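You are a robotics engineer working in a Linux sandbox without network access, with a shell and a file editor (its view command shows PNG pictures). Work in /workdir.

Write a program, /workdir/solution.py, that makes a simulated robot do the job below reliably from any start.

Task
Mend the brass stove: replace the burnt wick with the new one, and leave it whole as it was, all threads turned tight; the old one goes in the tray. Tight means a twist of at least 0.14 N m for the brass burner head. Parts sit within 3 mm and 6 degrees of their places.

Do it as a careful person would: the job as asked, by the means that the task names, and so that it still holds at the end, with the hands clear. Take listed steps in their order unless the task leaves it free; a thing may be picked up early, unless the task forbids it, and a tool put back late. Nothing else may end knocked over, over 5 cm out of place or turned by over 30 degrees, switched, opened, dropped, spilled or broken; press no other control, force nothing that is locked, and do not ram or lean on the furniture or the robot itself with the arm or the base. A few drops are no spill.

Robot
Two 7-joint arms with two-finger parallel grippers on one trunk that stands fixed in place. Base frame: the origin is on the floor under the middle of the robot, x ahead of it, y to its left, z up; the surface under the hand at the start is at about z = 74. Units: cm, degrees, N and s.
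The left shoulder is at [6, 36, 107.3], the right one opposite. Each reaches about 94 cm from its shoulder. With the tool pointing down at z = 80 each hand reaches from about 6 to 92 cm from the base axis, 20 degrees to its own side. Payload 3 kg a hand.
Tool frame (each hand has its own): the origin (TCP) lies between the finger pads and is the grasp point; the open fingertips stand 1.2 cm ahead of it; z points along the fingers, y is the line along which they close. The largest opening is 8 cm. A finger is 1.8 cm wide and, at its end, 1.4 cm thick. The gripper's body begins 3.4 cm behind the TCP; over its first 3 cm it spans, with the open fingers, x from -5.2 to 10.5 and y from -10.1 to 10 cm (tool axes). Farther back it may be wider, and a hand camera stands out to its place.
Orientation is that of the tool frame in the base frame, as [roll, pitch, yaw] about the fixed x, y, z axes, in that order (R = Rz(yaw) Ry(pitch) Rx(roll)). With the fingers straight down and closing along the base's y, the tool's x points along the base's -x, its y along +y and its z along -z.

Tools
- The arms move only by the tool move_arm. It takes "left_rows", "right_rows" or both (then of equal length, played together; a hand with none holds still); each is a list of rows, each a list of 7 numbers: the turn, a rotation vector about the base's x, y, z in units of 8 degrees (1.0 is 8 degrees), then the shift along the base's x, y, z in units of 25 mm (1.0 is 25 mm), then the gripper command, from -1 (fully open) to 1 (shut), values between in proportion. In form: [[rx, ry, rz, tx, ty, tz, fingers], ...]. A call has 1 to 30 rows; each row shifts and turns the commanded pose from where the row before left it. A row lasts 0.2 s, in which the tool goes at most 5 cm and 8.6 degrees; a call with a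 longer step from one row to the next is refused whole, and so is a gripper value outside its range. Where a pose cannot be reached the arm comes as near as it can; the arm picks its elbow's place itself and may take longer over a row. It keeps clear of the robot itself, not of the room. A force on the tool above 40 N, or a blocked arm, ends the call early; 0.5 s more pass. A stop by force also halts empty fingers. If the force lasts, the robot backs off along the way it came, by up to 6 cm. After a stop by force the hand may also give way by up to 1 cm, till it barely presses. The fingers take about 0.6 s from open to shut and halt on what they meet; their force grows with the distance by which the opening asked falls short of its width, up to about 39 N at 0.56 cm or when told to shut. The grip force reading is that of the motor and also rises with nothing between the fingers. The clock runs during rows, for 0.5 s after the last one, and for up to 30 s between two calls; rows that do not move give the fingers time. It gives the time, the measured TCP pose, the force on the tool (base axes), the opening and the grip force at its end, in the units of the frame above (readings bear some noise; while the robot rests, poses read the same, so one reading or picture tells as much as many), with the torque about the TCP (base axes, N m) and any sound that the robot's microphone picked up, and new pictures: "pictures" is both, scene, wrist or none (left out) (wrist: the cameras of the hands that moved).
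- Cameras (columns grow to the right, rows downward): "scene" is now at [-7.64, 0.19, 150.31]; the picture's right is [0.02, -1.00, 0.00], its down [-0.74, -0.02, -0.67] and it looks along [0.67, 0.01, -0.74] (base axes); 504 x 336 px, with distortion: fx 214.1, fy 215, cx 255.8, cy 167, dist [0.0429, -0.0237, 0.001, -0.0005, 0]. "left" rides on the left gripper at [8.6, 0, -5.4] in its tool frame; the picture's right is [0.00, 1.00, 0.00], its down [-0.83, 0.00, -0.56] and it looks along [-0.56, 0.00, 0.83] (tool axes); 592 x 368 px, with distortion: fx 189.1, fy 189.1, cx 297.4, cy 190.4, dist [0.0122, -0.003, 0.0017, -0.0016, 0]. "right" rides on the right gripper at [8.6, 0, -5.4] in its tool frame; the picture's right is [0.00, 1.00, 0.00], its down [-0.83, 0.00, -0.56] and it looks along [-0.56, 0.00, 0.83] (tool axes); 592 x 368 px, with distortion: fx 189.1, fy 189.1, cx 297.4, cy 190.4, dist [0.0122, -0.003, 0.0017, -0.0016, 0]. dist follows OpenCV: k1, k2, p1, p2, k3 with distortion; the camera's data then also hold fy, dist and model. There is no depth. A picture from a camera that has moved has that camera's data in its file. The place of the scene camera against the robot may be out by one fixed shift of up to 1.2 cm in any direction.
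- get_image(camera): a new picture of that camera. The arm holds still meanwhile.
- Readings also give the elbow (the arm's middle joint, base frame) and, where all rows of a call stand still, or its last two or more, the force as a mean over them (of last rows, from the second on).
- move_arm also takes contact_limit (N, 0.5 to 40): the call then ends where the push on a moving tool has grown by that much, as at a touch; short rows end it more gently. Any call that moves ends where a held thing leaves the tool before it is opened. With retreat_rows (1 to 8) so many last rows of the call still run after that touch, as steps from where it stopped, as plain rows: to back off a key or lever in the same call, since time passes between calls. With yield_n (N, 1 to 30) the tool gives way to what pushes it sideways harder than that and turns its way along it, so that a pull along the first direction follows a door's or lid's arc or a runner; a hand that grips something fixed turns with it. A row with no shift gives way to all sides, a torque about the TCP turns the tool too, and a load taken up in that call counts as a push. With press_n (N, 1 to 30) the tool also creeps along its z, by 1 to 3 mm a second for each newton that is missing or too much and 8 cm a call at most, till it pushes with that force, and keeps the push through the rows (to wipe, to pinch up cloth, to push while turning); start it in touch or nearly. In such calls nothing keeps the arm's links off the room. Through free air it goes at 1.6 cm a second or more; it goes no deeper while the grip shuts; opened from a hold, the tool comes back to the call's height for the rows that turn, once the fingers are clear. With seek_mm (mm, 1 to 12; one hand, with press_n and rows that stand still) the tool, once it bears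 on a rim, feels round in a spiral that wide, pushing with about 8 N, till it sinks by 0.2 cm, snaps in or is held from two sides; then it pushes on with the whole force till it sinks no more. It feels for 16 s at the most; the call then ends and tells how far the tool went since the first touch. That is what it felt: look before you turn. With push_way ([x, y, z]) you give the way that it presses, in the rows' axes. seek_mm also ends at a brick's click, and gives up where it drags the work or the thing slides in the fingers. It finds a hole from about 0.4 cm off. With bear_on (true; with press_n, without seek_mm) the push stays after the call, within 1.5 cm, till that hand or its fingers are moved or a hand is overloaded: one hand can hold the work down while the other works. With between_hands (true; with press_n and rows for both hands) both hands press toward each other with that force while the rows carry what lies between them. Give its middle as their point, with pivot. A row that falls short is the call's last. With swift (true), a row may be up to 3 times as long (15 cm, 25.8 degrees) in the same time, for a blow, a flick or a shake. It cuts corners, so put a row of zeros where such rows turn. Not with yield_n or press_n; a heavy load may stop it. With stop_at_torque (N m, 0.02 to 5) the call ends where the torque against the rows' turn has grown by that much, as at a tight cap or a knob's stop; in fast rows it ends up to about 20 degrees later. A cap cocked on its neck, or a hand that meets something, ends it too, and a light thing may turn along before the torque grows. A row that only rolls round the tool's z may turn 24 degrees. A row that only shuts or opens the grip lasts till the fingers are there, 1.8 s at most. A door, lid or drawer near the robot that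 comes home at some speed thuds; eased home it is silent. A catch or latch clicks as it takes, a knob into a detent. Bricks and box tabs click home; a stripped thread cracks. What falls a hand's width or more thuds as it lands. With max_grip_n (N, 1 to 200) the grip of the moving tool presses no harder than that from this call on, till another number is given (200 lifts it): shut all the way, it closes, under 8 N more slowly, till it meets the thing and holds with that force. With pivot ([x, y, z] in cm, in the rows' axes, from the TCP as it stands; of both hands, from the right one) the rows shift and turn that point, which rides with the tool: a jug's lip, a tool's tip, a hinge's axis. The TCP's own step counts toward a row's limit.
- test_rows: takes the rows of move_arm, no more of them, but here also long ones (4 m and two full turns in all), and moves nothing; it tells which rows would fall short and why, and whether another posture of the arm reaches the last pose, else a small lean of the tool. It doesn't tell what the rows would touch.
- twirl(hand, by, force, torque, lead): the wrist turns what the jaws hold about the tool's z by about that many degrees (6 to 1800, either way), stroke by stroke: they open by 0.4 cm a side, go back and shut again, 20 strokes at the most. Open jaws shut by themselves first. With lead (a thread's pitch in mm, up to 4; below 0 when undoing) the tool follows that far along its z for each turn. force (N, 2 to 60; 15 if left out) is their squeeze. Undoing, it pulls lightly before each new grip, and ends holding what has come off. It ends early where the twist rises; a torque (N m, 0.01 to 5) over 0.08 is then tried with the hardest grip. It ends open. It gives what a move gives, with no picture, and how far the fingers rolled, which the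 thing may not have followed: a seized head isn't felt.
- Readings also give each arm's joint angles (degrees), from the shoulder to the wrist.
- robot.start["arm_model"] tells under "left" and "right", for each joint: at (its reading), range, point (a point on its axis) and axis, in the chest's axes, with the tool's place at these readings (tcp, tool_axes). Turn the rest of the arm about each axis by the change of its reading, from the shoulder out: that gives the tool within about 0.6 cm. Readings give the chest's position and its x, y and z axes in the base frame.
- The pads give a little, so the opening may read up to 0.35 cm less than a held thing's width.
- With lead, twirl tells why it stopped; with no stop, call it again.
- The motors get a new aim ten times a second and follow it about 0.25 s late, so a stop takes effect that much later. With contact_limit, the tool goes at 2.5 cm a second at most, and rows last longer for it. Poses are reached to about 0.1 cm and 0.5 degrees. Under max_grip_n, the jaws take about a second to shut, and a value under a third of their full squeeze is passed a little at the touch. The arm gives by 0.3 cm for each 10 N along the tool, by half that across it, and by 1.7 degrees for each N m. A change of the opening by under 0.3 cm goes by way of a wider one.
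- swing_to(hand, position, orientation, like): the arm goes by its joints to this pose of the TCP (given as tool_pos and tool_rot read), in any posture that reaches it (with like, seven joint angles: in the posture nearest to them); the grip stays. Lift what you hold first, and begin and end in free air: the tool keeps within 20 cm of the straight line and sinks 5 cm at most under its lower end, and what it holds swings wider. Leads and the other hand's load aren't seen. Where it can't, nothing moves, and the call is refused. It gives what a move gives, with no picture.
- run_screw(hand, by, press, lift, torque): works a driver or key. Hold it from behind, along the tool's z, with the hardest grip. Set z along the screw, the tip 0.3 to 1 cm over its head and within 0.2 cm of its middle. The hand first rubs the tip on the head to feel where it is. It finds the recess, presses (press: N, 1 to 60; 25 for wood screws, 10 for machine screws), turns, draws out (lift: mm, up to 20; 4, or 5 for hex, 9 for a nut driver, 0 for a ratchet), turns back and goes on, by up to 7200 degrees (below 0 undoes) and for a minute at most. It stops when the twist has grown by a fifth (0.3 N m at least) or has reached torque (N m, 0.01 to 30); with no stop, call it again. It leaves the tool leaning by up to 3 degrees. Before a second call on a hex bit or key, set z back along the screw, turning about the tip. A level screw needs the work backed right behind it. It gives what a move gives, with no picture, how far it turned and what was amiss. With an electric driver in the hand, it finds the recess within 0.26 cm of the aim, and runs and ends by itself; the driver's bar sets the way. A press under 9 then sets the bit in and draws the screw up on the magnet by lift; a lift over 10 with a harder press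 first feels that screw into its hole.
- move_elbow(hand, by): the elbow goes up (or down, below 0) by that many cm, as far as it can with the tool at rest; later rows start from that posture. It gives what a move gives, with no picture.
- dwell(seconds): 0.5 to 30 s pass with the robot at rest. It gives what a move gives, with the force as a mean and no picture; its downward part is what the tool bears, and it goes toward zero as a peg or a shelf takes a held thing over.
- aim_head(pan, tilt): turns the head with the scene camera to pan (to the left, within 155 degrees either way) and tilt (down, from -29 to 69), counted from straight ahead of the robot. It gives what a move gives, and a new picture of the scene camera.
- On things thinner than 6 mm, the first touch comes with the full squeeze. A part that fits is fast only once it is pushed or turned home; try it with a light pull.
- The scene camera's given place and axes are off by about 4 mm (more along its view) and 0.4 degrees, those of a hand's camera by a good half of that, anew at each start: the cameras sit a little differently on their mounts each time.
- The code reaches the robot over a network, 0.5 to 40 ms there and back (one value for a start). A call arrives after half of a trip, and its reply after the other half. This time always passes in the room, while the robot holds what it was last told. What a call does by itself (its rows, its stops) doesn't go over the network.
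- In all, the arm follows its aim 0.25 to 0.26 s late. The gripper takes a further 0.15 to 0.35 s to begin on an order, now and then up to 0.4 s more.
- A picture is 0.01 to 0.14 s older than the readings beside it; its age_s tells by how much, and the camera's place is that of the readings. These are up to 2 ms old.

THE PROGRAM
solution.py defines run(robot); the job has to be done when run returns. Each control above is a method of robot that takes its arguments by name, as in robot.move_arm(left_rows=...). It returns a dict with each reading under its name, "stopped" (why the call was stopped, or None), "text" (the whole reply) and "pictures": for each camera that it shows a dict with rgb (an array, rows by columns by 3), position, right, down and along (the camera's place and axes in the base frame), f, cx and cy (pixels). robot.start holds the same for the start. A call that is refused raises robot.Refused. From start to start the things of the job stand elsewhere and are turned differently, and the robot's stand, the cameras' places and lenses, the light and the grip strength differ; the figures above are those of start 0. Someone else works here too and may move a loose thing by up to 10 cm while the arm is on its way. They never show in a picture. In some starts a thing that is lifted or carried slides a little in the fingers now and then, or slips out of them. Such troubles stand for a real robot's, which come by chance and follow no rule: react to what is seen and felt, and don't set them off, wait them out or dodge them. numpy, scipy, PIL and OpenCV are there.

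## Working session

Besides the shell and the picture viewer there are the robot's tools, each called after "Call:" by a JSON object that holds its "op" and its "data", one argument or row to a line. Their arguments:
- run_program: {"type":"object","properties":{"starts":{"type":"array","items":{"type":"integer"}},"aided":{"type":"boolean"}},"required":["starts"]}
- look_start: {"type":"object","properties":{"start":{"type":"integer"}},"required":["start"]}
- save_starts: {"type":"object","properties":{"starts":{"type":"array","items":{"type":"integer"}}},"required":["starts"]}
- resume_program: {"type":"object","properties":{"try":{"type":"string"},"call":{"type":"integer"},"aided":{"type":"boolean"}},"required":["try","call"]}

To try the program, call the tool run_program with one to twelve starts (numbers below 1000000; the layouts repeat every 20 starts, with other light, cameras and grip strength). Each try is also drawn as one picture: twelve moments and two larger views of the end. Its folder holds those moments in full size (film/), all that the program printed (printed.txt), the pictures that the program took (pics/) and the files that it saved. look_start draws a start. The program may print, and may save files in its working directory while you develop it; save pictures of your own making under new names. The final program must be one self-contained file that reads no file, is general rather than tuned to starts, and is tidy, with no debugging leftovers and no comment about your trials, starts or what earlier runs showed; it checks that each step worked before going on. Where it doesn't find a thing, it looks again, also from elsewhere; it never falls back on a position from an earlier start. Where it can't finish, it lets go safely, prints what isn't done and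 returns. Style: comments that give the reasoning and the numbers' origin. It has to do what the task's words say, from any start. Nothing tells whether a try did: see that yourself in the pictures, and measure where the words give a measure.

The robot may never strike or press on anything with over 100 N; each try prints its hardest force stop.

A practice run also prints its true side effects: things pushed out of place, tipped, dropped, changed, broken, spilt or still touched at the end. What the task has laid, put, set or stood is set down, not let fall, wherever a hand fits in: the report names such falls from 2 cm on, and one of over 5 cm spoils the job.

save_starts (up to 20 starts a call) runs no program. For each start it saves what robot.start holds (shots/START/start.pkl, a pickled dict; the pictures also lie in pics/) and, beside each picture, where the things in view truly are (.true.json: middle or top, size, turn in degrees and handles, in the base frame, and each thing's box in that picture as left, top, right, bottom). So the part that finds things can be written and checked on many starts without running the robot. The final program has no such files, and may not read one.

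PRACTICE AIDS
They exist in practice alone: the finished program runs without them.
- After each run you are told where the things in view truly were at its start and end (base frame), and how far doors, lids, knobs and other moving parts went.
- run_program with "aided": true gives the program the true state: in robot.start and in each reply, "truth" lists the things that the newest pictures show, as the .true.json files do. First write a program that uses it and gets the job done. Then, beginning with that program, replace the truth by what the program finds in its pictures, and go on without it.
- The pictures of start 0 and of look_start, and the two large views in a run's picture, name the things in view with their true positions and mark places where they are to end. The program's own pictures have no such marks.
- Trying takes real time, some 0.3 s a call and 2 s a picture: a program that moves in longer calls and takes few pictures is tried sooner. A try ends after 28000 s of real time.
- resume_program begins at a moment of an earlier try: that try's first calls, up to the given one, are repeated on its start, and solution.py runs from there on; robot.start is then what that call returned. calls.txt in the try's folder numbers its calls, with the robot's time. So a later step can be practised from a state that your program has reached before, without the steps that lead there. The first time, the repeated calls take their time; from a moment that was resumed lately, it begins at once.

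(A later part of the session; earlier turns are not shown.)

```bash
cd /workdir && ls && ls src dev && cat src/a_geometry.py src/b_shapes.py
```

```text
dev
mk.sh
pics
runs
shots
solution.py
src
start0
tab.py
v.py
view
dev:
a1.py
a2.py
a3.py
bundle.py
dims.json
dims.py
ds.py
e1.py
e2.py
e3.py
e4.py
e5.py
e6.py
eng0.py
env.py
env2.py
fitdims.py
geo.py
lib.py
lib2.py
mounts.pkl
src_old

src:
a_geometry.py
b_shapes.py
c_vision.py
d_hand.py
e_bench.py
f_job.py
"""Replaces the burnt wick of the brass stove.

The stove is taken apart from the top (pot rest, outer cap, inner cap, burner head, wick) and
built up again in the reverse order. Each thing is found by its colour and then measured by
laying its outline on the edges in the hand camera's pictures. Units: cm, degrees, N, N m.
"""
import functools
import itertools

import cv2
import numpy as np
from scipy.spatial.transform import Rotation

X, Y, Z = np.eye(3)


# ---------------------------------------------------------------- geometry

def frame(at=(0, 0, 0), turn=(0, 0, 0)):
    """A 4x4 pose from a place and a rotation vector in degrees."""
    pose = np.eye(4)
    pose[:3, :3] = cv2.Rodrigues(np.radians(np.array(turn, float)))[0]
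    pose[:3, 3] = at
    return pose


def turn_of(pose):
    return Rotation.from_matrix(pose[:3, :3]).as_rotvec(degrees=True)


def inverse(pose):
    back = np.eye(4)
    back[:3, :3] = pose[:3, :3].T
    back[:3, 3] = -pose[:3, 3] @ pose[:3, :3]
    return back


def carry(pose, points):
    return np.asarray(points, float) @ pose[:3, :3].T + pose[:3, 3]


def about(point, turn):
    return frame(point, turn) @ frame(-np.asarray(point))


def unit(vectors):
    return vectors / (np.linalg.norm(vectors, axis=-1, keepdims=True) + 1e-12)


def apart(a, b):
    """Distance in plan."""
    return np.linalg.norm((np.asarray(a) - b)[..., :2], axis=-1)


def wrap(angle, period=360):
    return (angle + period / 2) % period - period / 2


def heading(vector):
    return np.degrees(np.arctan2(vector[1], vector[0]))


def level(angle):
    return np.array([np.cos(np.radians(angle)), np.sin(np.radians(angle)), 0])


def tilt_of(pose):
    return np.degrees(np.arccos(np.clip(pose[2, 2], -1, 1)))


def steps(length, pitch):
    """Evenly spaced fractions along an edge of that length."""
    count = max(1, round(length / pitch))
    return (np.arange(count) + 0.5) / count


def grid(pitch, x=0, y=0, z=0):
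    """All shifts within +-x, +-y and +-z, as one list with z running fastest."""
    axes = [pitch * np.arange(-round(reach / pitch), round(reach / pitch) + 1) for reach in (x, y, z)]
    return np.stack(np.meshgrid(*axes, indexing="ij"), -1).reshape(-1, 3)


class Solid:
    """A piece of a shape. Its edges are rows of (point, tangent, normals of the two faces)."""

    def place(self, pose, edges):
        self.back = inverse(pose)
        self.edges = np.array(edges, float) @ pose[:3, :3].T
        self.edges[:, 0] += pose[:3, 3]


class Turned(Solid):
    """A solid of revolution; its (radius, height) outline runs counter-clockwise."""
    FACETS = 48
    CELL = 0.02

    def __init__(self, outline, pose=np.eye(4), pitch=0.2):
        outline = np.array(outline, float)
        runs = np.roll(outline, -1, 0) - outline
        normals = unit(runs[:, ::-1] * [1, -1])

        def spin(rz, angle):
            return np.stack(np.broadcast_arrays(rz[0] * np.cos(angle), rz[0] * np.sin(angle), rz[1]), -1)

        edges = []
        around = 2 * np.pi * np.arange(self.FACETS) / self.FACETS
        half = np.pi / self.FACETS
        for corner, run, normal, before in zip(outline, runs, normals, np.roll(normals, 1, 0)):
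            if corner[0] > 0:
                a = 2 * np.pi * steps(2 * np.pi * corner[0], pitch)
                edges.append([spin(corner, a), spin((1, 0), a + np.pi / 2), spin(before, a), spin(normal, a)])
            if abs(normal[0]) > 0.1 and corner[0] + run[0] / 2 > 0:
                edges += [[spin(corner + share * run, around), spin(unit(run), around),
                           spin(normal, around - half), spin(normal, around + half)]
                          for share in steps(np.linalg.norm(run), pitch)]
        self.place(pose, np.concatenate([np.stack(edge, 1) for edge in edges]))

        self.low = np.array([0, outline[:, 1].min() - 1])
        self.high = outline.max(0) + 1
        inside = np.zeros(np.int32((self.high - self.low) / self.CELL + 2)[::-1], np.uint8)
        cv2.fillPoly(inside, [np.int32(np.round((outline - self.low) / self.CELL))], 1)
        self.table = self.CELL * (cv2.distanceTransform(1 - inside, cv2.DIST_L2, 5)
                                  - cv2.distanceTransform(inside, cv2.DIST_L2, 5))

    def distance(self, points):
        local = carry(self.back, points)
        r, z = np.hypot(local[..., 0], local[..., 1]), local[..., 2]
        near_r, near_z = np.minimum(r, self.high[0]), np.clip(z, self.low[1], self.high[1])
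        cell = self.table[np.int32((near_z - self.low[1]) / self.CELL + 0.5), np.int32(near_r / self.CELL + 0.5)]
        return cell + np.hypot(r - near_r, z - near_z)


class Block(Solid):
    def __init__(self, low, high, pose=np.eye(4), pitch=0.4):
        self.middle, self.half = np.add(high, low) / 2, np.subtract(high, low) / 2
        edges = []
        for along, a, b in ((X, Y, Z), (Y, Z, X), (Z, X, Y)):
            for a_, b_ in itertools.product((a, -a), (b, -b)):
                edges += [[self.middle + self.half * (a_ + b_ + (2 * share - 1) * along), along, a_, b_]
                          for share in steps(2 * self.half @ along, pitch)]
        self.place(pose, edges)

    def distance(self, points):
        out = np.abs(carry(self.back, points) - self.middle) - self.half
        return np.linalg.norm(np.maximum(out, 0), axis=-1) + np.minimum(out.max(-1), 0)


class Shape:
    def __init__(self, *solids):
        self.solids = solids
        self.edges = np.concatenate([solid.edges for solid in solids])
        self.sharp = np.sum(self.edges[:, 2] * self.edges[:, 3], 1) < 0.3
        self.exposed = np.concatenate([
            np.all([other.distance(solid.edges[:, 0]) > 0.03 for other in solids if other is not solid]
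                   + [np.ones(len(solid.edges), bool)], 0) for solid in solids])
        points = self.edges[:, 0]
        self.cloud = points[np.unique(np.round(points / 0.4), axis=0, return_index=True)[1]]
        self.middle = (points.min(0) + points.max(0)) / 2
        self.radius = np.linalg.norm(points - self.middle, axis=1).max()

    def distance(self, points):
        return np.min([solid.distance(points) for solid in self.solids], 0)


class Body:
    def __init__(self, shape, pose, colours=()):
        self.shape, self.pose, self.colours = shape, pose, colours

    @property
    def middle(self):
        return carry(self.pose, self.shape.middle)

    @property
    def cloud(self):
        return carry(self.pose, self.shape.cloud)

    @property
    def foot(self):
        return carry(self.pose, self.shape.edges[:, 0])[:, 2].min()

    def distance(self, points):
        """Signed distance to the surface; far points get that to the bounding sphere, which is less."""
        rough = np.linalg.norm(points - self.middle, axis=-1) - self.shape.radius
        near = rough < 2
        if near.any():
            rough[near] = self.shape.distance(carry(inverse(self.pose), points[near]))
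        return rough


# ---------------------------------------------------------------- the things
# Sizes were measured by fitting these outlines to close pictures. The stove and all its parts
# share one frame: the origin lies under the middle of the tank, x points away from the pump.
# So a part is in its place when its pose equals the tank's.

def rod(radius, low, high, pose=np.eye(4), pitch=0.2):
    return Turned([(0, low), (radius, low), (radius, high), (0, high)], pose, pitch)


def cap(radius, top, chamfer, wall):
    """Both caps stand on the floor of the burner head, 11.2 above the tank's foot."""
    return Shape(Turned([(radius - wall, 11.2), (radius, 11.2), (radius, top - chamfer), (radius - chamfer, top),
                         (0, top), (0, top - wall), (radius - wall, top - wall)]))


THIRDS = [frame(turn=(0, 0, angle)) for angle in (0, 120, 240)]
DOME = [(6.23 * np.cos(a) ** 0.613, 1.78 + 3.87 * np.sin(a) ** 0.613) for a in np.radians(np.arange(0, 81, 10))]
STEM = Turned([(0, 6.6), (2.1, 6.6), (2.15, 7.09), (2.0, 7.09), (1.95, 6.8),  # the dish round its foot
               (0.6, 6.8), (0.6, 9.11), (0.38, 9.11), (0.38, 9.76), (0, 9.76)])
PUMP = Turned([(0, 5.5), (0.65, 5.5), (0.65, 7.19), (0.2, 7.19), (0.2, 8), (0.67, 8), (0.67, 8.69), (0, 8.69)],
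              frame((0, 0, 3.05), (0, -90, 0)))
SOCKETS = [Turned([(0, 1.92), (0.56, 1.92), (0.56, 4.16), (0.42, 4.16), (0.42, 2.4), (0, 2.4)],
                  third @ frame((6.62, 0, 0))) for third in THIRDS]
TANK = Shape(Turned([(0, 0), (5.93, 0), (5.93, 0.4), (6.23, 0.5), *DOME, (0, 5.65)], pitch=0.4),
             rod(0.74, 5.4, 5.7, frame(4.29 * level(-60))), STEM, PUMP, *SOCKETS)
REST = Shape(Turned([(6.06, 15.33), (6.98, 15.33), (6.98, 15.5), (6.06, 15.5)], pitch=0.4),
             rod(1.085, 15.28, 16.3, pitch=0.4),
             *[Block((0, -0.245, 15.26), (6.97, 0.245, 16.37), third) for third in THIRDS],
             *[rod(0.283, 2.4, 15.33, third @ frame((6.59, 0, 0)), 0.4) for third in THIRDS])
WICK = Shape(Turned([(0.86, 6.8), (1.73, 6.8), (1.9, 6.97), (1.9, 7.83), (1.73, 8), (0.86, 8),
                     (0.71, 7.85), (0.71, 6.95)]))
HEAD = Shape(Turned([(0.45, 9.2), (0.97, 9.2), (0.97, 10.4), (2.19, 10.4), (2.19, 11.61), (2.13, 11.67),
                     (2.02, 11.67), (2.02, 11.14), (0.81, 11.34), (0.81, 12.69), (0.69, 12.81), (0, 12.81),
                     (0, 10), (0.45, 10)]))
INNER_CAP = cap(1.115, 13.37, 0.06, 0.17)
OUTER_CAP = cap(1.855, 14.09, 0.15, 0.12)

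# The board's origin is the middle of its top; it carries one low peg. The tray's lies on the table.
BOARD_HEIGHT = 1.2
BOARD = Shape(Block((-11, -17, -BOARD_HEIGHT), (11, 17, 0)), rod(0.6, 0, 0.8, frame((-4.9, -12.1, 0))))
TRAY_FLOOR = 0.4
TRAY = Shape(Block((-4.5, -5.5, 0), (4.5, 5.5, TRAY_FLOOR)),
             *[Block(low, (4.5, 5.5, 2.6), frame(turn=(0, 0, angle)))
               for low in ((4.1, -5.5, 0), (-4.5, 5.1, 0)) for angle in (0, 180)])

# Colours as ranges of ln(R/G), ln(G/B) and ln(G), each less that of the table's mat in the same
# camera, which takes out the light and the colour cast. The ranges hold what the things showed.
COLOURS = {
    "mat": ((-0.04, 0.04), (-0.04, 0.04), (-1.0, 0.45)),
    "wood": ((0.18, 0.42), (0.12, 0.45), (-0.8, 0.7)),
    "red": ((0.95, 3.0), (-0.25, 0.27), (-2.5, 0.3)),
    "brass": ((0.27, 0.8), (0.52, 1.6), (-2.0, 0.8)),
    "rust": ((0.45, 1.3), (0.25, 0.75), (-3.3, 0.3)),
    "steel": ((0.02, 0.14), (-0.16, -0.045), (-1.3, 0.7)),
    "white": ((0.06, 0.2), (-0.045, 0.1), (-0.5, 1.5)),
    "char": ((0.19, 0.45), (0.03, 0.235), (-2.6, -0.6)),
}


class Part(Body):
    """A loose part and the way to handle it.

    hold: where the TCP goes in the plain grip from above; waist: the height of the middle of what
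    the pads meet; width, gap: the jaws' opening on it and round it; rests: the tilts it lies still
    at; entry: how far above its place it first meets the stove.
    """

    def __init__(self, name, shape, colours, hold, waist, width, gap, squeeze, rests, entry):
        super().__init__(shape, None, colours)
        self.name, self.rests, self.entry = name, rests, entry
        self.hold, self.waist = np.array(hold, float), waist * Z
        self.width, self.gap, self.squeeze = width, gap, squeeze
        self.seated = True


def make_parts():
    # The holds keep the fingertips (1.2 past the TCP) just above the rim that each part stands in.
    # Wicks get a soft grip, caps a middling one; the head and the thin spoke need all there is.
    wick = dict(shape=WICK, hold=8.5 * Z, waist=7.4, width=3.75, gap=5.4, squeeze=15, rests=(0, 90), entry=3)
    return (Part("pot rest", REST, ("char",), (2.15, 0, 15.8), 15.8, 0.48, 2.2, 200, (0,), 1.8),
            Part("outer cap", OUTER_CAP, ("rust", "char"), 13.15 * Z, 12.65, 3.7, 5.4, 25, (0, 90, 180), 2.2),
            Part("inner cap", INNER_CAP, ("steel",), 13.1 * Z, 12.3, 2.2, 3.8, 25, (0, 90, 180), 1.65),
            Part("burner head", HEAD, ("brass", "rust"), 11.3 * Z, 11.05, 4.33, 6.2, 200, (0, 46, 90, 143), 0.6),
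            Part("burnt wick", colours=("char",), **wick), Part("new wick", colours=("white",), **wick))


@functools.lru_cache(None)
def joined(*shapes):
    return Shape(*[solid for shape in shapes for solid in shape.solids])


@functools.lru_cache(None)
def gripper(opening, whole):
    """The fingers, with the whole span of the housing or only the palm that its camera looks past."""
    half = opening / 2
    solids = [Block((-5.2, -10.1, -20), (10.5, 10.1, -3.4), pitch=1) if whole
              else Block((-3, -10.1, -6), (1.8, 10.1, -3.4), pitch=1)]
    for side in (frame(), frame(turn=(0, 0, 180))):
        solids += [Block((-0.9, half, -0.7), (0.9, half + 1.4, 1.2), side),
                   Block((-1, -1.9, -3.6), (1, 0, 0), side @ frame((0, half + 1.6, 0), (32, 0, 0)))]
    return Shape(*solids)
```

```bash
cd /workdir && cat src/c_vision.py src/d_hand.py
```

```text
# ---------------------------------------------------------------- pictures

# A hand camera in its tool frame, as the robot's description gives it, and how far off that may be.
CAMERA = frame((8.6, 0, -5.4), (0, -34.19, 0)) @ frame(turn=(0, 0, 90))
MOUNT_PLAY = [0.3, 0.3, 0.3, 0.4, 0.4, 0.4]


def sample(image, pixels):
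    """The image's values at any array of pixels."""
    flat = np.float32(pixels).reshape(-1, 2)
    padded = np.resize(flat, (len(flat) // 1000 + 1, 1000, 2)) if len(flat) else np.zeros((1, 1, 2), "f")
    values = cv2.remap(image, padded, None, cv2.INTER_LINEAR).reshape(-1, *image.shape[2:])
    return values[:len(flat)].reshape(pixels.shape[:-1] + image.shape[2:])


class View:
    """One picture of a hand's camera. Its place comes from the tool's, which is read more exactly."""

    def __init__(self, picture, hand):
        self.hand, self.tool = hand, hand.pose
        self.fingers = Body(gripper(round(hand.opening, 1), False), self.tool)
        self.focal = np.array([picture["f"], picture["fy"]])
        self.centre = np.array([picture["cx"], picture["cy"]])
        self.lens = np.array(picture["dist"], float)
        self.rgb = cv2.GaussianBlur(np.float32(picture["rgb"]), (0, 0), 0.6)
        self.size = np.array(self.rgb.shape[1::-1])
        self.edge_maps = {}

    def tint(self):
        red, green, blue = np.log(self.rgb + 4).transpose(2, 0, 1)
        return np.dstack([red - green, green - blue, green])

    @property
    def pose(self):
        return self.tool @ CAMERA @ self.hand.mount

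    @property
    def eye(self):
        return self.pose[:3, 3]

    def project(self, points):
        local = carry(inverse(self.pose), points)
        depth = np.maximum(local[..., 2], 1e-3)
        x, y = np.clip(local[..., 0] / depth, -2.5, 2.5), np.clip(local[..., 1] / depth, -2.5, 2.5)
        k1, k2, p1, p2, k3 = self.lens
        r = x * x + y * y
        gain = 1 + r * (k1 + r * (k2 + r * k3))
        bent = np.stack([x * gain + 2 * p1 * x * y + p2 * (r + 2 * x * x),
                         y * gain + 2 * p2 * x * y + p1 * (r + 2 * y * y)], -1)
        return np.where((r < 4)[..., None], bent * self.focal + self.centre, -999.0)

    def shows(self, pixels):
        return np.all((pixels > 3) & (pixels < self.size - 4), -1)

    def hidden(self, points, bodies):
        """Marches from each point to the camera, by steps as long as the clear distance."""
        way = self.eye - points
        length = np.linalg.norm(way, axis=1)
        way /= length[:, None]
        hit = np.zeros(len(points), bool)
        for body in bodies:
            gone = np.full(len(points), 0.05)
            for _ in range(40):
                live = np.flatnonzero(~hit & (gone < length))
                if not len(live):
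                    break
                clear = body.distance(points[live] + way[live] * gone[live, None])
                hit[live] = clear < 0.01 * gone[live]
                gone[live] += np.maximum(clear, 0.04 + 0.025 * gone[live])
        return hit

    def coloured(self, colours):
        bounds = np.array([COLOURS[colour] for colour in colours]) + self.hand.mat_tint[:, None]
        return np.float32(np.any([cv2.inRange(self.tint, *bound.T) for bound in bounds], 0))

    def edges(self, colours, blur):
        """Per pixel: the direction of any edge, and the way out of the given colours at their border.

        The first is a doubled angle, so that contrast of either sign counts. It saturates at a
        step of about a twentieth of the brightness, well above the grain.
        """
        def slopes(image):
            return [cv2.Sobel(image, -1, *order, scale=1 / 8) for order in ((1, 0), (0, 1))]

        if (colours, blur) not in self.edge_maps:
            gx, gy = slopes(self.rgb)
            xx, yy, xy = (gx * gx).sum(2), (gy * gy).sum(2), (gx * gy).sum(2)
            total = xx + yy + 3 * (1.5 + 0.02 * self.rgb.mean(2)) ** 2
            outside = -2 * self.coloured(colours) if colours else 0 * total
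            maps = np.dstack([(xx - yy) / total, 2 * xy / total, *slopes(outside)])
            self.edge_maps[colours, blur] = cv2.GaussianBlur(maps, (0, 0), blur)
        return self.edge_maps[colours, blur]

    def covered(self, bodies):
        """The pixels that these bodies fill, each solid taken as convex."""
        mask = np.zeros(self.size[::-1], np.float32)
        for body in bodies:
            for solid in body.shape.solids:
                pixels = self.project(carry(body.pose, solid.edges[:, 0]))
                pixels = pixels[pixels[:, 0] > -999]
                if len(pixels):
                    cv2.fillConvexPoly(mask, cv2.convexHull(np.int32(np.round(pixels))), 1)
        return mask

    def open_pixels(self, bodies=()):
        """All but the gripper (its palm fills the lowest tenth) and the given bodies."""
        mask = 1 - cv2.dilate(self.covered([self.fingers, *bodies]), np.ones((5, 5)))
        mask[int(0.9 * self.size[1]):] = 0
        return mask


def votes(views, points, colours, known=(), blur=0.0):
    """For each point: in how many views it has one of the colours, and how many show it at all.

    `blur` (cm) takes the share of the colour round the point instead.
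    """
    hits, seen = np.zeros((2, len(points)))
    for view in views:
        free = view.open_pixels(known)
        both = np.dstack([free * view.coloured(colours), free])
        if blur:
            spread = blur * view.focal[0] / np.linalg.norm(points.mean(0) - view.eye)
            both = cv2.GaussianBlur(both, (0, 0), spread)
        values = sample(both, view.project(points))
        hits += values[:, 0]
        seen += values[:, 1]
    return hits, seen


def peaks(points, scores, least, count, spacing):
    """The best-scoring points, no two nearer than `spacing`."""
    scores, found = scores.copy(), []
    while len(found) < count and scores.max() > least:
        found.append(points[scores.argmax()])
        scores[apart(points, found[-1]) < spacing] = 0
    return found


# ---------------------------------------------------------------- fitting shapes to pictures

class Outline:
    """The contours and sharp edges of a body that one view can see."""

    def __init__(self, view, body, others=()):
        self.view = view
        edges = body.shape.edges
        sight = carry(inverse(body.pose), view.eye) - edges[:, 0]
        a, b = (np.sum(edges[:, face] * sight, 1) > 0 for face in (2, 3))
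        index = np.flatnonzero(((a != b) | (a & body.shape.sharp)) & body.shape.exposed)
        index = index[view.shows(view.project(carry(body.pose, edges[index, 0])))]
        lifted = carry(body.pose, edges[index, 0] + 0.04 * unit(edges[index, 2] + edges[index, 3]))
        index = index[~view.hidden(lifted, [body, view.fingers, *others])]
        self.points, self.tangents, self.contour = edges[index, 0], edges[index, 1], (a != b)[index]
        # Tangents run so that the picture's normals point away from the body.
        outward = np.sum(np.cross(sight[index], self.tangents) * (edges[index, 2] + edges[index, 3]), 1)
        self.tangents = self.tangents * np.where(outward > 0, 1, -1)[:, None]

    def pixels(self, pose):
        return self.view.project(carry(pose, self.points))

    def normals(self, pose):
        along = self.view.project(carry(pose, self.points + 0.01 * self.tangents)) - self.pixels(pose)
        return unit(along[:, ::-1] * [1, -1])

    def agreement(self, pose, shifts, colours, blur):
        """For each shift of the body, the summed match between its edges and the picture's."""
        nx, ny = self.normals(pose).T
        wanted = np.c_[nx * nx - ny * ny, 2 * nx * ny, nx * self.contour, ny * self.contour]
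        pixels = self.view.project(carry(pose, self.points) + shifts[:, None])
        return np.sum(sample(self.view.edges(colours, blur), pixels) * wanted, (1, 2))

    def measure(self, pose, spread):
        """Finds the likeliest picture edge across each point: (place, normal, weight)."""
        pixels, normals = self.pixels(pose), self.normals(pose)
        across = np.arange(-2.5 * spread - 1.5, 2.5 * spread + 1.6, 0.5)
        lines = pixels[:, None] + across[:, None] * normals[:, None]
        sideways = (normals[:, ::-1] * [1, -1])[:, None]
        colours = sum(sample(self.view.rgb, lines + k * sideways) for k in (-1, 0, 1)) / 3
        slope = np.linalg.norm(colours[:, 2:] - colours[:, :-2], axis=2)
        left, peak, right = slope[:, :-2], slope[:, 1:-1], slope[:, 2:]
        offset = across[2:-2] + 0.25 * (right - left) / np.maximum(2 * peak - left - right, 1e-6)
        strength = peak ** 2 / (peak ** 2 + (4 + 0.08 * colours[:, 2:-2].mean(2)) ** 2)
        weight = np.where((peak >= left) & (peak > right), strength * np.exp(-0.5 * (offset / spread) ** 2), 0)
        best = np.arange(len(pixels)), weight.argmax(1)
        found = pixels + normals * np.where(weight[best] > 0, offset[best], 0)[:, None]
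        return found, normals, weight[best] * np.where(self.contour, 1, 0.4)


def solve(misses, priors, values):
    """One Gauss-Newton step on weighted misses (pixels), each value tied loosely to zero."""
    now = misses(values)
    slopes = np.stack([(misses(values + 0.01 * step) - now) / 0.01 for step in np.eye(len(values))], 1)
    tie = 1 / np.square(priors)
    return values - np.linalg.solve(slopes.T @ slopes + np.diag(tie), slopes.T @ now + tie * values)


def fit(body, views, freedom, others=(), axes=np.eye(4), with_mount=False):
    """Moves the body until its outline lies on the pictures' edges; returns the share that does.

    `freedom` tells how far it may shift (cm) and turn (degrees) along the given axes.
    `with_mount` also fits how the camera sits on the hand.
    """
    freedom = np.r_[freedom, MOUNT_PLAY if with_mount else np.zeros(6)]
    free = np.flatnonzero(freedom)
    pivot = axes.copy()
    pivot[:3, 3] = body.middle
    hand = views[0].hand
    start, mount = inverse(pivot) @ body.pose, hand.mount

    def apply(values):
        change = np.zeros(12)
        change[free] = values
        body.pose = pivot @ frame(change[:3], change[3:6]) @ start
        hand.mount = mount @ frame(change[6:9], change[9:])

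    def misses(values):
        apply(values)
        return np.concatenate([np.sqrt(weight) * np.sum((outline.pixels(body.pose) - found) * normals, 1)
                               for outline, (found, normals, weight) in zip(outlines, measured)])

    values = np.zeros(len(free))
    for round_, spread in enumerate((3, 3, 2, 2, 1.4, 1, 1, 0.8)):  # pixels searched, coarse to fine
        if round_ in (0, 5):
            outlines = [o for o in (Outline(view, body, others) for view in views) if len(o.points)]
        if not outlines:
            return 0.0
        measured = [outline.measure(body.pose, spread) for outline in outlines]
        values = solve(misses, freedom[free], values)
        apply(values)
    weights = np.concatenate([weight[o.contour] for o, (_, _, weight) in zip(outlines, measured)])
    return weights.sum() / max(len(weights), 20)


def sweep(body, views, shifts=np.zeros((1, 3)), others=(), blur=1.0):
    """Moves the body by the shift that matches the pictures best; returns the mean match there."""
    outlines = [Outline(view, body, others) for view in views]
    match = sum(outline.agreement(body.pose, shifts, body.colours, blur) for outline in outlines)
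    body.pose = frame(shifts[match.argmax()]) @ body.pose
    return match.max() / max(20, sum(len(outline.points) for outline in outlines))


def best_fit(body, poses, views, shifts, freedom, others=(), blur=1.0, axes=np.eye(4)):
    """Sweeps the body from each pose, fits the four most promising and keeps the best.

    Returns its match plus the share of its outline on edges: about 1 or more for the real thing.
    """
    trials = [Body(body.shape, pose, body.colours) for pose in poses]
    matches = [sweep(trial, views, shifts, others, blur) for trial in trials]
    trials = [trials[index] for index in np.argsort(matches)[::-1][:4]]
    scores = [fit(trial, views, freedom, others, axes) + sweep(trial, views, others=others) for trial in trials]
    body.pose = trials[np.argmax(scores)].pose
    return max(scores)


# ---------------------------------------------------------------- the hands

class Mishap(Exception):
    """A step went wrong in a way that looking again and retrying may mend."""


class Stuck(Exception):
    """The job cannot go on."""


DOWN = frame(turn=(0, 180, 0))
YAWS = (-80, 185)  # what the wrist's last joint gives over the table without the arm swinging round
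LEANS = (-48, 26)  # past these the housing would meet the table before the fingertips do


def stance(at, yaw=0.0, lean=0.0):
    """A tool pose as six numbers: place, yaw, and the tilt from straight down about the yawed x, y.

    At yaw 0 the camera is on the robot's side; a positive lean lowers that side.
    """
    return np.array([*at, wrap(yaw - 50) + 50, 0, -lean], float)


def pose_of(stance_):
    return frame(stance_[:3], stance_[3] * Z) @ frame(turn=(*stance_[4:], 0)) @ DOWN


def stance_of(pose):
    _, _, z, w = Rotation.from_matrix((pose @ DOWN)[:3, :3]).as_quat()
    result = stance(pose[:3, 3], np.degrees(2 * np.arctan2(z, w)))
    result[4:] = turn_of(frame(turn=-result[3] * Z) @ pose @ DOWN)[:2]
    return result


def above(stance_, height):
    return stance_ + [0, 0, height, 0, 0, 0]


class Hand:
    def __init__(self, robot, side, sign):
        self.robot, self.side, self.reply = robot, side, robot.start
        self.shoulder = np.array([6, 36 * sign, 107.3])
        self.home = stance((42, 46 * sign, 112))
        self.aim, self.gap = stance_of(self.pose), 8.0
        self.mount, self.mat_tint, self.calibrated = np.eye(4), None, False
        self.load = self.grasp = self.width = None  # the part held, its pose in the tool frame, the opening on it

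    def reading(self, name):
        return np.array(self.reply[f"{self.side}_{name}"], float)

    @property
    def pose(self):
        pose = frame(self.reading("tool_pos"))
        pose[:3, :3] = Rotation.from_euler("xyz", self.reading("tool_rot"), degrees=True).as_matrix()
        return pose

    @property
    def opening(self):
        return float(self.reading("opening"))

    def sync(self):
        """Counts the next move from where the tool is, so that it makes up for the joints' friction."""
        self.aim = stance_of(self.pose)

    def bringing(self, pose):
        """The stance that puts the held part in that pose."""
        return stance_of(pose @ inverse(self.grasp))

    def rows(self, path, pace, spin):
        stances = [self.aim]
        for goal in path:
            change = goal - stances[-1]
            count = int(max(np.linalg.norm(change[:3]) / pace, np.abs(change[3:]).sum() / spin) - 1e-6) + 1
            stances += list(np.linspace(stances[-1], goal, count + 1)[1:])
        return [[*map(float, np.r_[turn_of(pose_of(b) @ inverse(pose_of(a))) / 8, (b - a)[:3] / 2.5]),
                 float(np.clip(1 - self.gap / 4, -1, 1))] for a, b in zip(stances, stances[1:])]

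    def reaches(self, goal):
        if not YAWS[0] <= goal[3] <= YAWS[1] or apart(goal, self.shoulder) > 90:
            return False
        return "every row is in reach" in self.robot.test_rows(**{f"{self.side}_rows": self.rows([goal], 30, 45)})["text"]

    def move(self, path=(), gap=None, pace=3.0, spin=8.0, look=False, **limits):
        """Runs through the stances, `pace` cm and `spin` degrees a row; False if a limit ended it."""
        self.gap = self.gap if gap is None else gap
        path = list(path) or [self.aim]
        rows = self.rows(path + path[-1:] * look, pace, spin)  # a still row lets the picture settle
        while rows:
            part, rows = rows[:30], rows[30:]
            self.reply = self.robot.move_arm(**{f"{self.side}_rows": part}, **limits,
                                             pictures="wrist" if look and not rows else "none")
            stop = self.reply["stopped"] or ("out of reach" if "out of reach" in self.reply["text"] else "")
            if stop:
                break
        self.aim = stance_of(self.pose) if stop else path[-1].copy()
        if self.load:
            self.load.pose = self.pose @ self.grasp
            if "left the tool" in stop or self.opening < 0.6 * self.width:
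                self.load.lose()
                self.load = None
                raise Mishap("it slipped out of the fingers")
        if stop and "asked" not in stop:
            raise Mishap(stop)
        return not stop

    def view(self):
        """The picture that came with the last move."""
        view = View(self.reply["pictures"][self.side], self)
        if self.mat_tint is None:
            # The first picture is taken from high up, where the mat fills most of the table.
            pixels = view.project(grid(1, 18, 45) + [64, -8, TABLE])
            self.mat_tint = np.median(sample(view.tint, pixels[sample(view.open_pixels(), pixels) > 0.9]), 0)
        return view

    def look(self):
        self.move(look=True)
        return self.view()

    def close_on(self, part, width):
        """Shuts the fingers and works out how the part now lies between them."""
        self.move(gap=0, max_grip_n=part.squeeze)
        self.move()
        if abs(self.opening - width) > min(0.45, 0.6 * width):
            opening = self.opening
            self.move(gap=min(8, max(width, opening) + 1.7))
            raise Mishap(f"the fingers closed to {opening:.1f} cm where {width:.1f} was expected")
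        self.load, self.width, self.grasp = part, self.opening, squared(part, self.pose)

    def let_go(self):
        self.load = None
        self.move(gap=min(8, self.opening + 1.7))
        self.sync()


def squared(part, tool):
    """The part's pose in the tool frame once the pads have centred it and turned it square to them.

    Its spin is counted so that its y lies along the tool's: all parts but the pot rest are round,
    and that is held by a spoke along its x.
    """
    local = inverse(tool) @ part.pose
    axis = local[:3, 2]
    if abs(axis[1]) > 0.7:  # held by its ends
        turn, centre = frame(turn=(-90 * np.sign(axis[1]), 0, 0)), part.shape.middle
    else:
        turn, centre = frame(turn=(0, np.degrees(np.arctan2(axis[0], axis[2])), 0)), part.waist
    return frame(carry(local, centre) * [1, 0, 1]) @ turn @ frame(-centre)
```

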